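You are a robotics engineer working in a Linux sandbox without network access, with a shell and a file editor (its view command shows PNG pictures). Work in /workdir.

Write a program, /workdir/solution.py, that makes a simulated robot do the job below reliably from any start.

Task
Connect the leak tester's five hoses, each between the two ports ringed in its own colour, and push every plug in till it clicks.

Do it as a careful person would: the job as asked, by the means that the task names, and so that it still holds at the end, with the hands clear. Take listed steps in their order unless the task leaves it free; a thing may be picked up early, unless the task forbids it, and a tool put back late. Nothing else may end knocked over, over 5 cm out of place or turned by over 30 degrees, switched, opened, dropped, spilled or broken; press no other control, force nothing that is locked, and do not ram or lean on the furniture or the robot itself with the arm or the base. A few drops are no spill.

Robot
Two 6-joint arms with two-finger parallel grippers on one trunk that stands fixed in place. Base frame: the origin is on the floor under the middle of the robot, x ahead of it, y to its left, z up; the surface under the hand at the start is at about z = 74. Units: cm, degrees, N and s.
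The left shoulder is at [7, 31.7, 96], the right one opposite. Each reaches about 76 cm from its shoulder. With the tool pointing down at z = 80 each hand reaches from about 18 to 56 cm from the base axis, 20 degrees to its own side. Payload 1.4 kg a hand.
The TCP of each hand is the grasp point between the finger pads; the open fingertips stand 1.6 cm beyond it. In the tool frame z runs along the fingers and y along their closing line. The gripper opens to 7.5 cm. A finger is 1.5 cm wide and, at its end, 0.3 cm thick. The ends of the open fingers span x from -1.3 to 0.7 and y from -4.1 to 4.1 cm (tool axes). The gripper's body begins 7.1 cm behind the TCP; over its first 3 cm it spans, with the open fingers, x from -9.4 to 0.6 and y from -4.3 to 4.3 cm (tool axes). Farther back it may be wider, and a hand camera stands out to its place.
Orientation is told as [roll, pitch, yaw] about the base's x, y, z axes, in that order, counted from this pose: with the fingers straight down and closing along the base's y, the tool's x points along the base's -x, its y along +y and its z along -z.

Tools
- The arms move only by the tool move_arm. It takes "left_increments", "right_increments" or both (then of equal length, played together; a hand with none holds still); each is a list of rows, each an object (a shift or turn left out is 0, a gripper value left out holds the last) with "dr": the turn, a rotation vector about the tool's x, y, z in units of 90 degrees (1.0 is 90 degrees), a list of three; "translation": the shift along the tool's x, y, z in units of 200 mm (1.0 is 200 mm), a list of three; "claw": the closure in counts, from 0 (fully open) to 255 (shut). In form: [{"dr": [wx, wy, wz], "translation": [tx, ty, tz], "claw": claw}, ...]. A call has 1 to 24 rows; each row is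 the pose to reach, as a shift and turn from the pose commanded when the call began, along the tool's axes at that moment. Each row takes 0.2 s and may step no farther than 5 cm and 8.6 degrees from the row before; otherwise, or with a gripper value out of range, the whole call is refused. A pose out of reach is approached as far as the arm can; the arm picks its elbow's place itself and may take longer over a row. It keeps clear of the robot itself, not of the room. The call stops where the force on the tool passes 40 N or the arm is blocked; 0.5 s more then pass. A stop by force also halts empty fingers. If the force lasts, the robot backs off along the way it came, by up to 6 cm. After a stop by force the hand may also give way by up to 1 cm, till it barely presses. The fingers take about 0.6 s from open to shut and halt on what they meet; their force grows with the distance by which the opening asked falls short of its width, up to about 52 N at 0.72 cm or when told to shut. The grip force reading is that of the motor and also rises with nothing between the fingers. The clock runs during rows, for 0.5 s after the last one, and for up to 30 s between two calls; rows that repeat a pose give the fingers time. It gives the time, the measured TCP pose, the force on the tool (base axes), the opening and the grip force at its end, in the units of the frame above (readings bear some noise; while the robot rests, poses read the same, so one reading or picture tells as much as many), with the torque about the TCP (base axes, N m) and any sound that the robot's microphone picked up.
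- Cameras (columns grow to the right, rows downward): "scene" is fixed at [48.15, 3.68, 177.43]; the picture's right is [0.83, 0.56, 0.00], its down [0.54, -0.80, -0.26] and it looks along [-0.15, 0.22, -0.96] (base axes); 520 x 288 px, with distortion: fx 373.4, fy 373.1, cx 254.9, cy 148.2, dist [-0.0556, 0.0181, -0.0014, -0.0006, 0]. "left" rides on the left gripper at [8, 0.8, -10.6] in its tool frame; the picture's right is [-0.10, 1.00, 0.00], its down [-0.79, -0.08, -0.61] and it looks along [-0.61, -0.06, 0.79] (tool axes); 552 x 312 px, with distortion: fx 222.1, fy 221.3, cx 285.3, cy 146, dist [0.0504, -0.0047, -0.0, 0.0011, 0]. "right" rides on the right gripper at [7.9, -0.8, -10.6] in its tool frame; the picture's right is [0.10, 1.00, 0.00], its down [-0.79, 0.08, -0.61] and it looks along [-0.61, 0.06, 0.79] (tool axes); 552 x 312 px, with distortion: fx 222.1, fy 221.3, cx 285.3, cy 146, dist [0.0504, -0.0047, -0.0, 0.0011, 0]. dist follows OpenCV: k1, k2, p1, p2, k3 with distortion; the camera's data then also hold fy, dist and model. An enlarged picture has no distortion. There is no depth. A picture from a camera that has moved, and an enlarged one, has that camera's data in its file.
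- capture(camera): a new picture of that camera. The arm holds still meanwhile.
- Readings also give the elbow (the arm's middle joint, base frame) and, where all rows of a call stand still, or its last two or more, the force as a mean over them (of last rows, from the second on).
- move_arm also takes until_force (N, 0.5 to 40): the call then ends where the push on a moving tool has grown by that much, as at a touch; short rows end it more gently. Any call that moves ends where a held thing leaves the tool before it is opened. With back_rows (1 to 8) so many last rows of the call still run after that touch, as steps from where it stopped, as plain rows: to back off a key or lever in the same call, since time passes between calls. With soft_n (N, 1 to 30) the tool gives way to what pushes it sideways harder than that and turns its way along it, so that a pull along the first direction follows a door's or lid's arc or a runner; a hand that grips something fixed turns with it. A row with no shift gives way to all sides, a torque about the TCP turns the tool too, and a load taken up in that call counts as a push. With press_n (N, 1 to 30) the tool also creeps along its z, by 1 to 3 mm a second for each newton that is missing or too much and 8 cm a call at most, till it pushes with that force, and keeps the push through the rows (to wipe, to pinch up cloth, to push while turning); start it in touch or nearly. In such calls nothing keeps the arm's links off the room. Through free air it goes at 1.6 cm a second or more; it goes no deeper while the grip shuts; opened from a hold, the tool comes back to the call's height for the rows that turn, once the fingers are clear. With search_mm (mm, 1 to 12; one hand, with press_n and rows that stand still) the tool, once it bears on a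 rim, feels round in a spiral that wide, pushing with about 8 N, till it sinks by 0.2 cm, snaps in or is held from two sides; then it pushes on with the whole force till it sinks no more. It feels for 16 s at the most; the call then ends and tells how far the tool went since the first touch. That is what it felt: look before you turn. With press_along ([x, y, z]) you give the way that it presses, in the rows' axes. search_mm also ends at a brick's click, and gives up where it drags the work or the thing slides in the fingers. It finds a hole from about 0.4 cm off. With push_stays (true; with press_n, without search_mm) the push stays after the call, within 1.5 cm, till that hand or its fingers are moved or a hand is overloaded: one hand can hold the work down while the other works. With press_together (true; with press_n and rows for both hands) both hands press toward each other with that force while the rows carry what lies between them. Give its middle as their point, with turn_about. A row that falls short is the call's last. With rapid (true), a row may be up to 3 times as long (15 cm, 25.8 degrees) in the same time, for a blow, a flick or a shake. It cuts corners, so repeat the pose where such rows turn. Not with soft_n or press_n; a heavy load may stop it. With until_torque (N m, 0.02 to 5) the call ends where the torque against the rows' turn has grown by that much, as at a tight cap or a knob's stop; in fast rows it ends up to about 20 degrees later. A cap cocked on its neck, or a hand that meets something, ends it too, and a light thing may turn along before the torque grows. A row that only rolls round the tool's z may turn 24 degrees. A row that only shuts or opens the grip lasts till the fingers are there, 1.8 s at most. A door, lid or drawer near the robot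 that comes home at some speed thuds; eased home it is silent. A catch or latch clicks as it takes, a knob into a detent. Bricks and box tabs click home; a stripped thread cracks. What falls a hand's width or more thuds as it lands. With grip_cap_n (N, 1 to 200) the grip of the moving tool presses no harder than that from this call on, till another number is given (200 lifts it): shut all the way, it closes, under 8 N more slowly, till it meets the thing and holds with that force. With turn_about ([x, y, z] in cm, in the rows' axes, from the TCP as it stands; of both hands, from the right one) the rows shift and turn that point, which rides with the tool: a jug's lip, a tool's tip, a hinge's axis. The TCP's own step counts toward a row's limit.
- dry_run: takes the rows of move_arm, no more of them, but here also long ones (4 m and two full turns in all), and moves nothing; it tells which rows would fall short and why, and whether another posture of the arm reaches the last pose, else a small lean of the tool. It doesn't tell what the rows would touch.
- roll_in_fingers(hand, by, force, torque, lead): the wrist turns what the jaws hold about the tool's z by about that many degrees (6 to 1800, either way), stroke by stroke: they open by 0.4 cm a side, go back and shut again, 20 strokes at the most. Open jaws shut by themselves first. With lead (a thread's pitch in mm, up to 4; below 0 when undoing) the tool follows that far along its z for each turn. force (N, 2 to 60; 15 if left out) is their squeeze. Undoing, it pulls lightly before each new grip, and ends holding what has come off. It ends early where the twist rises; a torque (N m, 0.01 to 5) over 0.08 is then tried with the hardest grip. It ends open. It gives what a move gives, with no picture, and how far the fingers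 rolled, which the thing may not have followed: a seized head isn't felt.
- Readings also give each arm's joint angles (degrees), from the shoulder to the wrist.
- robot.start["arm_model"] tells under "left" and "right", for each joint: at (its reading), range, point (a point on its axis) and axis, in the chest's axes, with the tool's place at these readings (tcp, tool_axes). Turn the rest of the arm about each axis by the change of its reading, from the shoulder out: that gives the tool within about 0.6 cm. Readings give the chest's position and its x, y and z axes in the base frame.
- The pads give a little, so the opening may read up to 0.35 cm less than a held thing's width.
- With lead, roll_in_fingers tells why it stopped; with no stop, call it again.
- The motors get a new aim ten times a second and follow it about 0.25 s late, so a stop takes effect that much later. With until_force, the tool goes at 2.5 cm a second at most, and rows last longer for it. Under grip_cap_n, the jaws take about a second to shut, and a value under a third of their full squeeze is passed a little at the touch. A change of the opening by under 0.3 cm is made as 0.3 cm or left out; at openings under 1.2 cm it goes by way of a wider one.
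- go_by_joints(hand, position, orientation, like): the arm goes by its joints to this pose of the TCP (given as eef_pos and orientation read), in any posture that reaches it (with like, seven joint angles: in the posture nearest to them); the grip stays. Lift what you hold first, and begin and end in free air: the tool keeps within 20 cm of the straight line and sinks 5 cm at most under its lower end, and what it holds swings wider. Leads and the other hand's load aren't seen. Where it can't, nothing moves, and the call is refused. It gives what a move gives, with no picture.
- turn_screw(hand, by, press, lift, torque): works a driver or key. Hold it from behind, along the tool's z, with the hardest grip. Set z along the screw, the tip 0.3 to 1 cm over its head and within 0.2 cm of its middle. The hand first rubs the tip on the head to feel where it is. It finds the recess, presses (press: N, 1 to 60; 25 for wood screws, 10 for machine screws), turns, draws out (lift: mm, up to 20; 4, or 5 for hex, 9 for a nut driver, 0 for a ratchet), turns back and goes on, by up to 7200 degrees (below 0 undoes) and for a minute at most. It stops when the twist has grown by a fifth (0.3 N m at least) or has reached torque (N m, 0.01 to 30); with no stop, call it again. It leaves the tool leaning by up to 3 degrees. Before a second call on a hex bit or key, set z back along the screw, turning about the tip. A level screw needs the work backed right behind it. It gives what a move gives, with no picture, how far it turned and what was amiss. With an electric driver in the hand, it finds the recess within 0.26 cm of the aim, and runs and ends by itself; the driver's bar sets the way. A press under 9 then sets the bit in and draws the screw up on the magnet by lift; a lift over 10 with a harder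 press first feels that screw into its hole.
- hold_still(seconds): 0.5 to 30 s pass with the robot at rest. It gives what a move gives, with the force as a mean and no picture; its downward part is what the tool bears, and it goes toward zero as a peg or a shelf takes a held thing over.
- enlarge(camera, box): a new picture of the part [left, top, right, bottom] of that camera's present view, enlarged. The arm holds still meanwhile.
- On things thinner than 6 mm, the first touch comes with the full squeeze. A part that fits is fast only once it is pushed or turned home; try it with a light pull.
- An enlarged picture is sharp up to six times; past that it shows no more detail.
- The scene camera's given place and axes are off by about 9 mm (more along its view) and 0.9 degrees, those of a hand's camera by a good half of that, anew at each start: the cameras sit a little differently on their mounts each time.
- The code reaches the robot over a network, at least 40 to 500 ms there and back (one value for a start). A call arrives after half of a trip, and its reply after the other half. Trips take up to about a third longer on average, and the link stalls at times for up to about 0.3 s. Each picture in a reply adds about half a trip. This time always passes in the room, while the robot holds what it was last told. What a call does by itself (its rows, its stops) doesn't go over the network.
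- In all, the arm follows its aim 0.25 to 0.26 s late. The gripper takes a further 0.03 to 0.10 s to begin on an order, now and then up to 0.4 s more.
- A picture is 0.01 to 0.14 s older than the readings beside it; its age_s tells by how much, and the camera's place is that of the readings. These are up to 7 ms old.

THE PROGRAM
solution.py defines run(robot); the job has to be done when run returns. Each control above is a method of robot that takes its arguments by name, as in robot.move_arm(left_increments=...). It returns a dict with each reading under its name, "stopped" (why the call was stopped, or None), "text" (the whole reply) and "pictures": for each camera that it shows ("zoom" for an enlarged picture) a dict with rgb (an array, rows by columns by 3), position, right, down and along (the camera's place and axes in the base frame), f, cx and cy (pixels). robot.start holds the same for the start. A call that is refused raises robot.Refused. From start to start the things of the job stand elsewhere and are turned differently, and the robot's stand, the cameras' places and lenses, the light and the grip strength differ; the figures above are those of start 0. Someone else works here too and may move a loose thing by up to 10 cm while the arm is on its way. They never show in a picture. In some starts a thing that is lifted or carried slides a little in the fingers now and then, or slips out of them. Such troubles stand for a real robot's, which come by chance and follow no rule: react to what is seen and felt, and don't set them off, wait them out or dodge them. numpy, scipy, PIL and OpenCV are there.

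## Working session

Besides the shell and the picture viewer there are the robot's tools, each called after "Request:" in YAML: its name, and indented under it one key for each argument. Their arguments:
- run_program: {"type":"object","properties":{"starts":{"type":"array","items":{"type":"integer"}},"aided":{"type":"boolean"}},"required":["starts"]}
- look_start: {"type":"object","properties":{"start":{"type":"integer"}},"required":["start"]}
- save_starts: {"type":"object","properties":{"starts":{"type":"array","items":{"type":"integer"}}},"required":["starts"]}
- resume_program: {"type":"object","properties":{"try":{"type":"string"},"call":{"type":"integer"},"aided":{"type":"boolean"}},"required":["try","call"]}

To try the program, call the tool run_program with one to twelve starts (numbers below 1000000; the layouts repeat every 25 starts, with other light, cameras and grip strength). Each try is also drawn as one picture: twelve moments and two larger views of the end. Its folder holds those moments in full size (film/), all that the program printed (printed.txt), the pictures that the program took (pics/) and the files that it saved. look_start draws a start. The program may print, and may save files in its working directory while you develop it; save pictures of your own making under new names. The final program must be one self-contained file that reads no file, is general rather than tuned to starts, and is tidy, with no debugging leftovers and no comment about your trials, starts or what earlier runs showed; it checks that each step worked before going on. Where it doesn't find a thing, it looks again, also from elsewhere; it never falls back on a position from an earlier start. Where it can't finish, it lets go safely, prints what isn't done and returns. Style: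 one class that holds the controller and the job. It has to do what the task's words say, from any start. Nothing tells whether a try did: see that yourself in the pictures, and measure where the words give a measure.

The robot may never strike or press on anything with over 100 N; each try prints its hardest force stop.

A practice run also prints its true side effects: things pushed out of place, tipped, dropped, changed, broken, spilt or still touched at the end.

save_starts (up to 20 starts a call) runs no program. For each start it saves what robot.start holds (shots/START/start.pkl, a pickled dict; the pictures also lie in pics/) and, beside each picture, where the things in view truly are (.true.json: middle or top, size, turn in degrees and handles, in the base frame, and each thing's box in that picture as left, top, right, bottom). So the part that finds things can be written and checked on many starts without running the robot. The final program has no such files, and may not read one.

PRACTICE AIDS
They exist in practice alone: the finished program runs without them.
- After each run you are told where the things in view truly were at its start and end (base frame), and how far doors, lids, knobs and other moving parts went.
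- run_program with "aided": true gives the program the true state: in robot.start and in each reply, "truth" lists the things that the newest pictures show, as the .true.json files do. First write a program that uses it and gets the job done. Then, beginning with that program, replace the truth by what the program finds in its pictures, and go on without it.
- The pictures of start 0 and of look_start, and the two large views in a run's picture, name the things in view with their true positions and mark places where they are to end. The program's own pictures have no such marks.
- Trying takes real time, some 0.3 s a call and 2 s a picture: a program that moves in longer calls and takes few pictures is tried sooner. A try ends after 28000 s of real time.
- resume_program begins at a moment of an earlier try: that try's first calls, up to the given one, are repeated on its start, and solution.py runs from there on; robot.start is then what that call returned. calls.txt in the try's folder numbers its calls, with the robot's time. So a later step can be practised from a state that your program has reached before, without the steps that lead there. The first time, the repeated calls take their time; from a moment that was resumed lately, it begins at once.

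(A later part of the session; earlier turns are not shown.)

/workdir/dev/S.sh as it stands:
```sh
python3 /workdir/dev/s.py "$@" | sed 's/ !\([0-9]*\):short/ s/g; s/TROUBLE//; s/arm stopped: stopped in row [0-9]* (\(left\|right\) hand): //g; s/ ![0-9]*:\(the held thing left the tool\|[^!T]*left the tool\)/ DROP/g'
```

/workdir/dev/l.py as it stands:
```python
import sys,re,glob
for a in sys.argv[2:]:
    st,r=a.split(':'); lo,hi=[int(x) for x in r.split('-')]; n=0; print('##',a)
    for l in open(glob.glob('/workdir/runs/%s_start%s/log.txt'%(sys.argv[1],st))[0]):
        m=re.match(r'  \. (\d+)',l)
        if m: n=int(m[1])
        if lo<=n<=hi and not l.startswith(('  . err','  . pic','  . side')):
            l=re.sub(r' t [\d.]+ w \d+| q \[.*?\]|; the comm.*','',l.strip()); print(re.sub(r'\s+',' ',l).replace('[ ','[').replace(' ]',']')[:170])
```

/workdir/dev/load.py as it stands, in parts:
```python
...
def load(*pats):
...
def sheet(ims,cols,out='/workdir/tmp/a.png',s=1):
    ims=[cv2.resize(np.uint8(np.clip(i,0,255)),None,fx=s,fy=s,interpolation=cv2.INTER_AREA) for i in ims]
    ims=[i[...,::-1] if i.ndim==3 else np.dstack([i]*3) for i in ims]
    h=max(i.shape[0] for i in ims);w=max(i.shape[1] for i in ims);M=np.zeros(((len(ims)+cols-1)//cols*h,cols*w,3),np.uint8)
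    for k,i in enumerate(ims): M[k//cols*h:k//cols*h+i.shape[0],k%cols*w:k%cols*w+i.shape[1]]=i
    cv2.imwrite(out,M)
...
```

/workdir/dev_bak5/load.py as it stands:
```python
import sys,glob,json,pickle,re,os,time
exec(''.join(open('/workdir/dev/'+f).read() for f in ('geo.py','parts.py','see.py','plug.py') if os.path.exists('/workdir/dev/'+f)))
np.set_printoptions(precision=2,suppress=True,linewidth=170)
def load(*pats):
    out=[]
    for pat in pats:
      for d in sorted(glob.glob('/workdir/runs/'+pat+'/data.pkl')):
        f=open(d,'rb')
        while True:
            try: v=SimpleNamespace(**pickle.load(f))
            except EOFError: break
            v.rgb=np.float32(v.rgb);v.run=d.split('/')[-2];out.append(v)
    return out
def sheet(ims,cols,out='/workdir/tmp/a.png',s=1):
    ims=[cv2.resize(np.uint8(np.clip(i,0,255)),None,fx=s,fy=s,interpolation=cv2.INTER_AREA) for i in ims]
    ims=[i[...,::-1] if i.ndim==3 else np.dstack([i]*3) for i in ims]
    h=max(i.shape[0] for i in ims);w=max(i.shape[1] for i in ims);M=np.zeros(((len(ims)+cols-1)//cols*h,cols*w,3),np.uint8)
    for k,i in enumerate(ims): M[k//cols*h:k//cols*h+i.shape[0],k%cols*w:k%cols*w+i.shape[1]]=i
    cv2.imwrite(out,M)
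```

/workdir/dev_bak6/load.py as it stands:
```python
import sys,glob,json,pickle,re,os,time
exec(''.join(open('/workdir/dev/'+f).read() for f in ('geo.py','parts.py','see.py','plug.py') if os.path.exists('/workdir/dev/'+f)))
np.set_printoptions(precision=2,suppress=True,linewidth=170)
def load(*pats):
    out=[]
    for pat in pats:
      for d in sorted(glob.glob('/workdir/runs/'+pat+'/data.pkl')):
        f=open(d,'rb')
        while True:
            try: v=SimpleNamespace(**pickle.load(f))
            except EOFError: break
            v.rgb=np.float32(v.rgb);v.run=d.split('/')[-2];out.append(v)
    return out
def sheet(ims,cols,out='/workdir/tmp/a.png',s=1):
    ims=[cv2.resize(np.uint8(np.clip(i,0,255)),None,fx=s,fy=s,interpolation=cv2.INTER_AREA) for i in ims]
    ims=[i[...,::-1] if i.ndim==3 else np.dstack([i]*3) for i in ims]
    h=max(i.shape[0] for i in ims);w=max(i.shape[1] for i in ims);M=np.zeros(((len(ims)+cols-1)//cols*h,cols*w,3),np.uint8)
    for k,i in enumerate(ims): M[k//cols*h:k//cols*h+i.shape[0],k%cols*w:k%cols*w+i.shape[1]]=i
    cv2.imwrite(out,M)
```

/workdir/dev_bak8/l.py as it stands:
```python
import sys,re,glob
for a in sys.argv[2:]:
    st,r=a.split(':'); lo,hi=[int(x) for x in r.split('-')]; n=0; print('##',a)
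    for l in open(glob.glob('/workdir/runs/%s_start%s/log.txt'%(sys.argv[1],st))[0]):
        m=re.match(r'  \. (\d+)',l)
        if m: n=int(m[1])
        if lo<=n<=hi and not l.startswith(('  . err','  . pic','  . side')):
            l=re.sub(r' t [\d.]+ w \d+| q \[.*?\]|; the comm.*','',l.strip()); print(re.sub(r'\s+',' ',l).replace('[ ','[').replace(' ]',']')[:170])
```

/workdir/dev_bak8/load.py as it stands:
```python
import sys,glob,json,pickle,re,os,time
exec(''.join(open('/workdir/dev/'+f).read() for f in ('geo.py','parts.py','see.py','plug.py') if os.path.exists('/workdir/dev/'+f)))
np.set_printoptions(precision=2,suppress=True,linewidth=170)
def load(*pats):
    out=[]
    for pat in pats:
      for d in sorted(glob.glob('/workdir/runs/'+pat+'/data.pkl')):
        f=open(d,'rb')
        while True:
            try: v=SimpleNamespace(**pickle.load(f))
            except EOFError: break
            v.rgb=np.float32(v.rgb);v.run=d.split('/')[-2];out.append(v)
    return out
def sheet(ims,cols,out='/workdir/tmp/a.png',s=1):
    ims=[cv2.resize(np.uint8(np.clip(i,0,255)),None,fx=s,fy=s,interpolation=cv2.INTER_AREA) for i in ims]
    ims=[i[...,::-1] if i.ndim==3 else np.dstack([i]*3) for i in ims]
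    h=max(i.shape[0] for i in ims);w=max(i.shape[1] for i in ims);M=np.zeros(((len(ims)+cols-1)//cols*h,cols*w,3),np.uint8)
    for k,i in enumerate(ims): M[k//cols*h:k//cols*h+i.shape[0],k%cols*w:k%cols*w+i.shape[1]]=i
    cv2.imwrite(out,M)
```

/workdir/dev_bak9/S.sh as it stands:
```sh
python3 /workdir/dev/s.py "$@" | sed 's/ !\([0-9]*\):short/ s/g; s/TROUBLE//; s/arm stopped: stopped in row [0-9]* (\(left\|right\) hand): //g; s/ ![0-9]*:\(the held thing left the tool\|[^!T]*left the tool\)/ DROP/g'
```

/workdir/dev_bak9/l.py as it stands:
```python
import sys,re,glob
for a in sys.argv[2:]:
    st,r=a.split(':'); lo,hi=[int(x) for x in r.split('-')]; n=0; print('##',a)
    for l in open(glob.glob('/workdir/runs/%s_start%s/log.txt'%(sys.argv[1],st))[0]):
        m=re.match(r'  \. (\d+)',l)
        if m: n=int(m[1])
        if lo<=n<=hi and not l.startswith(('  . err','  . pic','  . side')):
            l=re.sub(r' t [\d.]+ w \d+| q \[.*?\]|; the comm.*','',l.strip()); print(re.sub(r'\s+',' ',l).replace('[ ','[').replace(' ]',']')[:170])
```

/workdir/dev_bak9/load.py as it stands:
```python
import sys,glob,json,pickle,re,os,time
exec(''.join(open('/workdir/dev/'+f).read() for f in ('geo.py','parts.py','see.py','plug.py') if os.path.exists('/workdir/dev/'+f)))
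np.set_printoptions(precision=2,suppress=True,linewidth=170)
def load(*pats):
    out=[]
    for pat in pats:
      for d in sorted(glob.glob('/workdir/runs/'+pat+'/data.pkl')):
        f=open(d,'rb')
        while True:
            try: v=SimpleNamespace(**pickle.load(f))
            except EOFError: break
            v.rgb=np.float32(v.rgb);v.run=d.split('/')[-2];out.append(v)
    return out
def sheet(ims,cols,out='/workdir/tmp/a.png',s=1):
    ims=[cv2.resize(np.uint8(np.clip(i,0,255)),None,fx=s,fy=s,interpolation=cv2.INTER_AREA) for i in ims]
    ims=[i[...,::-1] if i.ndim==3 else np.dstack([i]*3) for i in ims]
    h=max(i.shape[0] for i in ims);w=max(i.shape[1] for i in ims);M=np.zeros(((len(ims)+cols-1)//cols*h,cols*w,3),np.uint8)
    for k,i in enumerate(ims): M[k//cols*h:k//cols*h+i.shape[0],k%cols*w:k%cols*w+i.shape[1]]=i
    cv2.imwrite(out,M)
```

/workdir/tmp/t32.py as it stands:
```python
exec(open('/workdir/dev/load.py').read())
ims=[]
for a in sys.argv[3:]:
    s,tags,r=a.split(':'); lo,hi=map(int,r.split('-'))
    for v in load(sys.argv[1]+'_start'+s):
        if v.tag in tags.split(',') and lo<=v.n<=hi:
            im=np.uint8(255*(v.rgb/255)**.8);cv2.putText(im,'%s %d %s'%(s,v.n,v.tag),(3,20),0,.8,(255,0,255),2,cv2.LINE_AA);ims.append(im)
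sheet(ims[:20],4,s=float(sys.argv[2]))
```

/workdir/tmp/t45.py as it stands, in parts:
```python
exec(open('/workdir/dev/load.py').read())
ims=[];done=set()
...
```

```bash
cd /workdir; sh dev/S.sh '036_*'; python3 dev/l.py 036 25:597-700 | cut -c1-125 | grep -v "spotted\|err" | head -90; ls runs/036_start25/pics | tr '\n' ' '
```

```text
#### 036_start25
598(6) R[26,6 h-159 d48] φ60 C C φ42 C DROP T639:he
644(6) R[23,8 h-132 d-13] rg-0.5 φ67 C DROP T679:he
## 25:597-700
. 599 pad [22.3 -1.65 20.29] lag [-0.1 -0. 0.2] F [-0.9, -0.2, -0.2] op 2.6 left joints allow a turn about the tool's z of: [
. 601 pad [23.34 19.32 18.76] lag [-0.1 -0.1 0.2] F [-0.6, -0.4, 0.1] op 2.6 left joints allow a turn about the tool's z of: 
. 603 pad [21.7 -22.31 18.58] lag [-0.1 0.2 0.2] F [-0.8, 1.1, -1.0] op 2.6 left joints allow a turn about the tool's z of: [
. 605 pad [31.2 7.04 16.46] lag [-0.2 -0.3 0.3] F [-1.4, 0.2, -1.3] op 2.6 left joints allow a turn about the tool's z of: [1
. 607 pad [30.51 -11.05 15.58] lag [-0.1 0.2 -0.5] F [1.4, -0.8, 0.2] op 2.6 left joints allow a turn about the tool's z of: 
. 609 pad [26.81 8.52 5.41] lag [0.2 0. 0.7] F [-1.8, -0.6, 0.8] op 2.6 left joints allow a turn about the tool's z of: [110.
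. 611 pad [28.39 1.33 3.67] lag [0. 0.1 -0.1] F [-0.8, 0.0, -1.0] op 2.6 left joints allow a turn about the tool's z of: [140
measured red [26. 5.5 -2.47] [-0.62 -0.23 -0.75]
. 613 pad [24.51 4.89 1.14] lag [0.2 0.1 0.6] F [-0.2, -0.5, -0.1] op 2.6 left joints allow a turn about the tool's z of: [13
hover 1.43 [-0.15 -0. 0.] cost 0.0 lift 0
. 615 pad [25.23 5.38 -1.17] lag [-0.2 -0.1 0.3] F [-2.1, -0.5, -0.5] op 2.6 left joints allow a turn about the tool's z of: 
. 616 pad [25.84 5.46 -2.55] lag [-0.1 -0.2 0.3] F [-0.3, -0.1, -0.1] op 2.6 left joints allow a turn about the tool's z of: 
grasp at [0. -0.03 -0.08] dz 0.06976763607828218 shift [-0.02 0.05 0.]
. 618 pad [25.87 5.47 -2.55] lag [-0.1 -0.2 0.3] F [-0.5, -0.5, 0.2] op 1.26 left joints allow a turn about the tool's z of: 
. 620 pad [25.88 5.47 -2.55] lag [-0.1 -0.2 0.3] F [0.0, 0.1, 1.0] op 1.26 left joints allow a turn about the tool's z of: [1
picked 1.26 [1.59 0. 2.13] 62
. 621 pad [32.62 7.03 21.27] lag [-0.3 -0.2 0.1] F [-2.5, -1.3, -2.0] op 1.26 left joints allow a turn about the tool's z of:
held red score 0.78 share 0.84 tip [1.64 -0.18 2.52] lean [59.53 0.67]
. 624 pad [22.85 7.09 -0.88] lag [0.3 0.1 0.8] F [-0.2, -0.5, 0.9] op 1.26 left joints allow a turn about the tool's z of: [1
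. 626 pad [22.81 7.07 -0.96] lag [0.3 0.1 0.7] F [0.0, 0.3, 1.0] op 1.34 left joints allow a turn about the tool's z of: [100
. 627 pad [21.11 6.93 -0.92] lag [3.1 0.4 0.6] F [4.3, 0.2, 0.3] op 1.34 left joints allow a turn about the tool's z of: [100
pivot 1 38 -22 3.8 short -0.24 dz -0.17
. 629 pad [21.76 6.97 -0.98] lag [3.3 0.4 -0.4] F [2.2, 0.0, -0.7] op 1.34 left joints allow a turn about the tool's z of: [1
pivot 1 38 8 3.8 short 0.39 dz -0.23
. 631 pad [21.77 6.97 -0.97] lag [3.3 0.4 -0.3] F [2.5, 0.0, 0.1] op 1.28 left joints allow a turn about the tool's z of: [10
. 632 pad [22.25 6.85 6.81] lag [-0.3 -0.1 -0.7] F [-1.7, 0.7, 0.5] op 1.28 left joints allow a turn about the tool's z of: [
held red score 0.8 share 0.79 tip [1.06 -0.15 3.08] lean [41.73 0.43]
. 634 pad [22.67 6.9 -1.25] lag [0.1 0.1 0.4] F [-1.2, -0.9, 0.4] op 1.28 left joints allow a turn about the tool's z of: [10
. 636 pad [22.62 6.86 -1.32] lag [0. 0. 0.3] F [-0.9, 0.0, -0.6] op 1.34 left joints allow a turn about the tool's z of: [100
. 637 pad [21.32 6.84 -0.99] lag [3.2 0.1 -0.3] F [6.6, 0.3, -1.7] op 1.34 left joints allow a turn about the tool's z of: [1
pivot 1 38 -4 3.8 short -0.04 dz -0.24
. 639 pad [20.93 7.15 -0.6] lag [2.4 0.6 -0.] F [0.6, 0.6, 0.2] op 0.0 stopped in row 4 (left hand): the held thing left the 
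TROUBLE the arm stopped: stopped in row 4 (left hand): the held thing left the tool
. 642 pad [21.23 7.09 -0.63] lag [0. -0. 0.] F [0.0, 0.7, -0.3] op 2.6 left joints allow a turn about the tool's z of: [100.0
. 643 pad [21.18 7.1 5.1] lag [-0.3 0. -0.8] F [0.4, -0.1, -1.4] op 2.6 left joints allow a turn about the tool's z of: [100.
== mark 644 [(0, 0), (0, 1), (0, 2), (1, 0), (1, 2), (1, 4)]
. 645 pad [22.39 -1.33 19.6] lag [-0. 0.3 -0.4] F [-0.5, 0.3, -0.2] op 2.6 left joints allow a turn about the tool's z of: [1
. 647 pad [23.4 19.19 18.6] lag [-0. -0.3 0.1] F [-1.2, -1.6, -0.4] op 2.6 left joints allow a turn about the tool's z of: [1
. 649 pad [21.74 -22.32 18.41] lag [-0.1 0.2 0.] F [-0.5, 0.6, -1.2] op 2.6 left joints allow a turn about the tool's z of: [
. 651 pad [31.33 7.1 16.31] lag [-0. -0.2 0.1] F [-2.2, -0.2, -1.5] op 2.6 left joints allow a turn about the tool's z of: [1
. 653 pad [23.26 10.89 4.96] lag [0.3 0.1 0.8] F [-0.7, 0.3, 0.5] op 2.6 left joints allow a turn about the tool's z of: [110
. 655 pad [25.61 3.97 4.27] lag [0.2 0.1 0.5] F [0.7, 0.5, -0.2] op 2.6 left joints allow a turn about the tool's z of: [140.
measured red [22.75 7.87 -3.63] [-0.66 -0.72 0.23]
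. 657 pad [23.35 7.36 0.22] lag [0.3 0. 0.5] F [0.3, -0.3, 0.7] op 2.6 left joints allow a turn about the tool's z of: [150.0
hover 1.49 [-0. 0.15 0.] cost 2.0 lift 0
. 659 pad [23.04 7.99 -2.07] lag [0.4 0.1 0.7] F [0.1, -0.1, 0.6] op 2.6 left joints allow a turn about the tool's z of: [150
. 660 pad [22.69 7.99 -3.71] lag [0.3 -0.1 0.5] F [-2.0, -1.6, 0.4] op 2.6 left joints allow a turn about the tool's z of: [1
grasp at [0.15 0.02 0.04] dz -0.03833109284381919 shift [-0.03 0.1 0.]
. 661 pad [22.79 8.01 -3.91] lag [0.4 -0.1 0.3] F [-0.5, -0.3, 0.4] op 1.33 left joints allow a turn about the tool's z of: [
. 663 pad [22.81 8.02 -3.91] lag [0.4 -0.1 0.3] F [-1.1, -0.1, 1.7] op 1.26 left joints allow a turn about the tool's z of: [
picked 1.26 [1.99 0. 0.42] 103
. 664 pad [25.84 0.22 -2.22] lag [0.1 0.1 0.5] F [-0.2, -0.2, -0.3] op 1.26 left joints allow a turn about the tool's z of: [
. 665 pad [25.85 0.21 -2.29] lag [0.1 0. 0.4] F [-1.1, 0.0, 0.7] op 1.34 left joints allow a turn about the tool's z of: [170
. 666 pad [26.02 0.34 -4.26] lag [0.1 -0.6 2.1] F [-0.5, 0.4, 4.9] op 1.34 left joints allow a turn about the tool's z of: [1
regrip [-0.03 0.19 -0.46] [26. -0. -3.9] [-0.32 -0.95 0.]
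. 667 pad [25.94 0.33 -4.07] lag [0. -0.1 0.4] F [-0.2, 0.4, 0.8] op 1.36 left joints allow a turn about the tool's z of: [17
. 668 pad [25.95 0.35 -4.07] lag [0. -0.1 0.4] F [-1.7, -0.3, 0.7] op 1.34 left joints allow a turn about the tool's z of: [1
. 670 pad [26.02 0.39 -4.09] lag [0.1 -0. 0.4] F [-1.6, 0.3, 0.5] op 1.28 left joints allow a turn about the tool's z of: [17
picked 1.28 [1.94 0. 2.15] 65
. 671 pad [32.75 6.97 21.26] lag [-0.1 0.1 -0.9] F [1.8, 0.3, 1.5] op 1.28 left joints allow a turn about the tool's z of: [1
held red score 0.79 share 0.8 tip [2.32 -0.19 1.99] lean [67.48 0.98]
. 674 pad [23.21 6.93 -1.04] lag [0.4 0.1 0.5] F [0.1, -0.8, 0.8] op 1.28 left joints allow a turn about the tool's z of: [10
. 676 pad [23.05 6.92 -1.27] lag [0.2 0.1 0.3] F [0.9, -0.8, 0.6] op 1.34 left joints allow a turn about the tool's z of: [10
. 677 pad [21.34 6.93 -0.69] lag [3.2 0.3 0.9] F [4.7, 0.8, -0.7] op 1.36 left joints allow a turn about the tool's z of: [10
pivot 1 39 -28 3.8 short -0.14 dz -0.15
. 679 pad [20.9 7.31 -0.49] lag [2.2 0.7 -0.1] F [0.8, 0.6, 0.2] op 0.0 stopped in row 9 (left hand): the held thing left the
TROUBLE the arm stopped: stopped in row 9 (left hand): the held thing left the tool
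. 682 pad [21.17 7.27 -0.46] lag [0. -0. 0.] F [0.0, 1.1, -0.5] op 2.6 left joints allow a turn about the tool's z of: [100.0
. 683 pad [21.17 7.2 5.35] lag [-0.2 -0. -0.7] F [0.0, 1.0, -0.6] op 2.6 left joints allow a turn about the tool's z of: [100
654_zoom.json 654_zoom.png 656_zoom.json 656_zoom.png 658_zoom.json 658_zoom.png 660_zoom.json 660_zoom.png 662_zoom.json 662_zoom.png 664_zoom.json 664_zoom.png 666_zoom.json 666_zoom.png 668_zoom.json 668_zoom.png 671_zoom.json 671_zoom.png 673_zoom.json 673_zoom.png 676_zoom.json 676_zoom.png 677_zoom.json 677_zoom.png 680_zoom.json 680_zoom.png 683_zoom.json 683_zoom.png 685_zoom.json 685_zoom.png 688_zoom.json 688_zoom.png 690_zoom.json 690_zoom.png 693_zoom.json 693_zoom.png 701_zoom.json 701_zoom.png 703_zoom.json 703_zoom.png 705_zoom.json 705_zoom.png 707_zoom.json 707_zoom.png 709_zoom.json 709_zoom.png 711_zoom.json 711_zoom.png 713_zoom.json 713_zoom.png 717_zoom.json 717_zoom.png 725_zoom.json 725_zoom.png 728_zoom.json 728_zoom.png 729_zoom.json 729_zoom.png 731_zoom.json 731_zoom.png 734_zoom.json 734_zoom.png 
```

```bash
cd /workdir; cat > tmp/t46.py <<'EOF'
exec(open('/workdir/dev/load.py').read())
ims=[]
for n in sys.argv[3:]:
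    im=cv2.imread('/workdir/runs/%s/pics/%03d_zoom.png'%(sys.argv[1],int(n)))[...,::-1].copy(); cv2.putText(im,n,(5,20),0,.7,(255,0,0),2); ims.append(im)
sheet(ims,4,s=float(sys.argv[2]))
EOF
python3 tmp/t46.py 036_start25 .72 668 671 676 677 680 683 685 688 690 693 713 717 725 728 729 731
```

```text
(no output)
```

View /workdir/tmp/a.png

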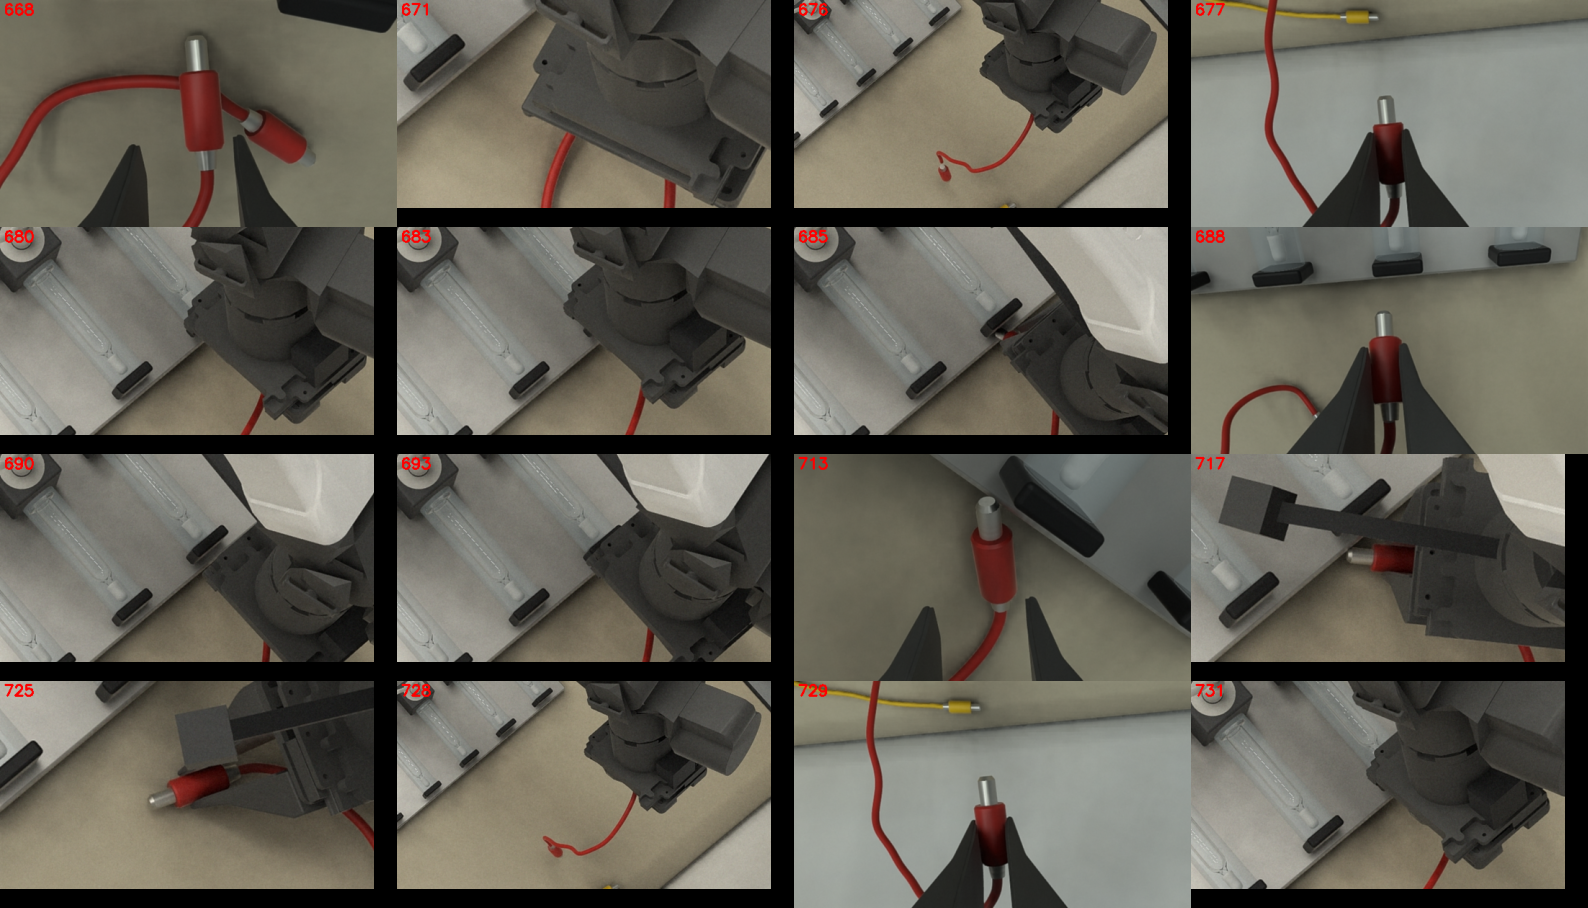

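```bash
cd /workdir; python3 tmp/t32.py 034 .7 45:hover,held:177-262
```

```text
(no output)
```

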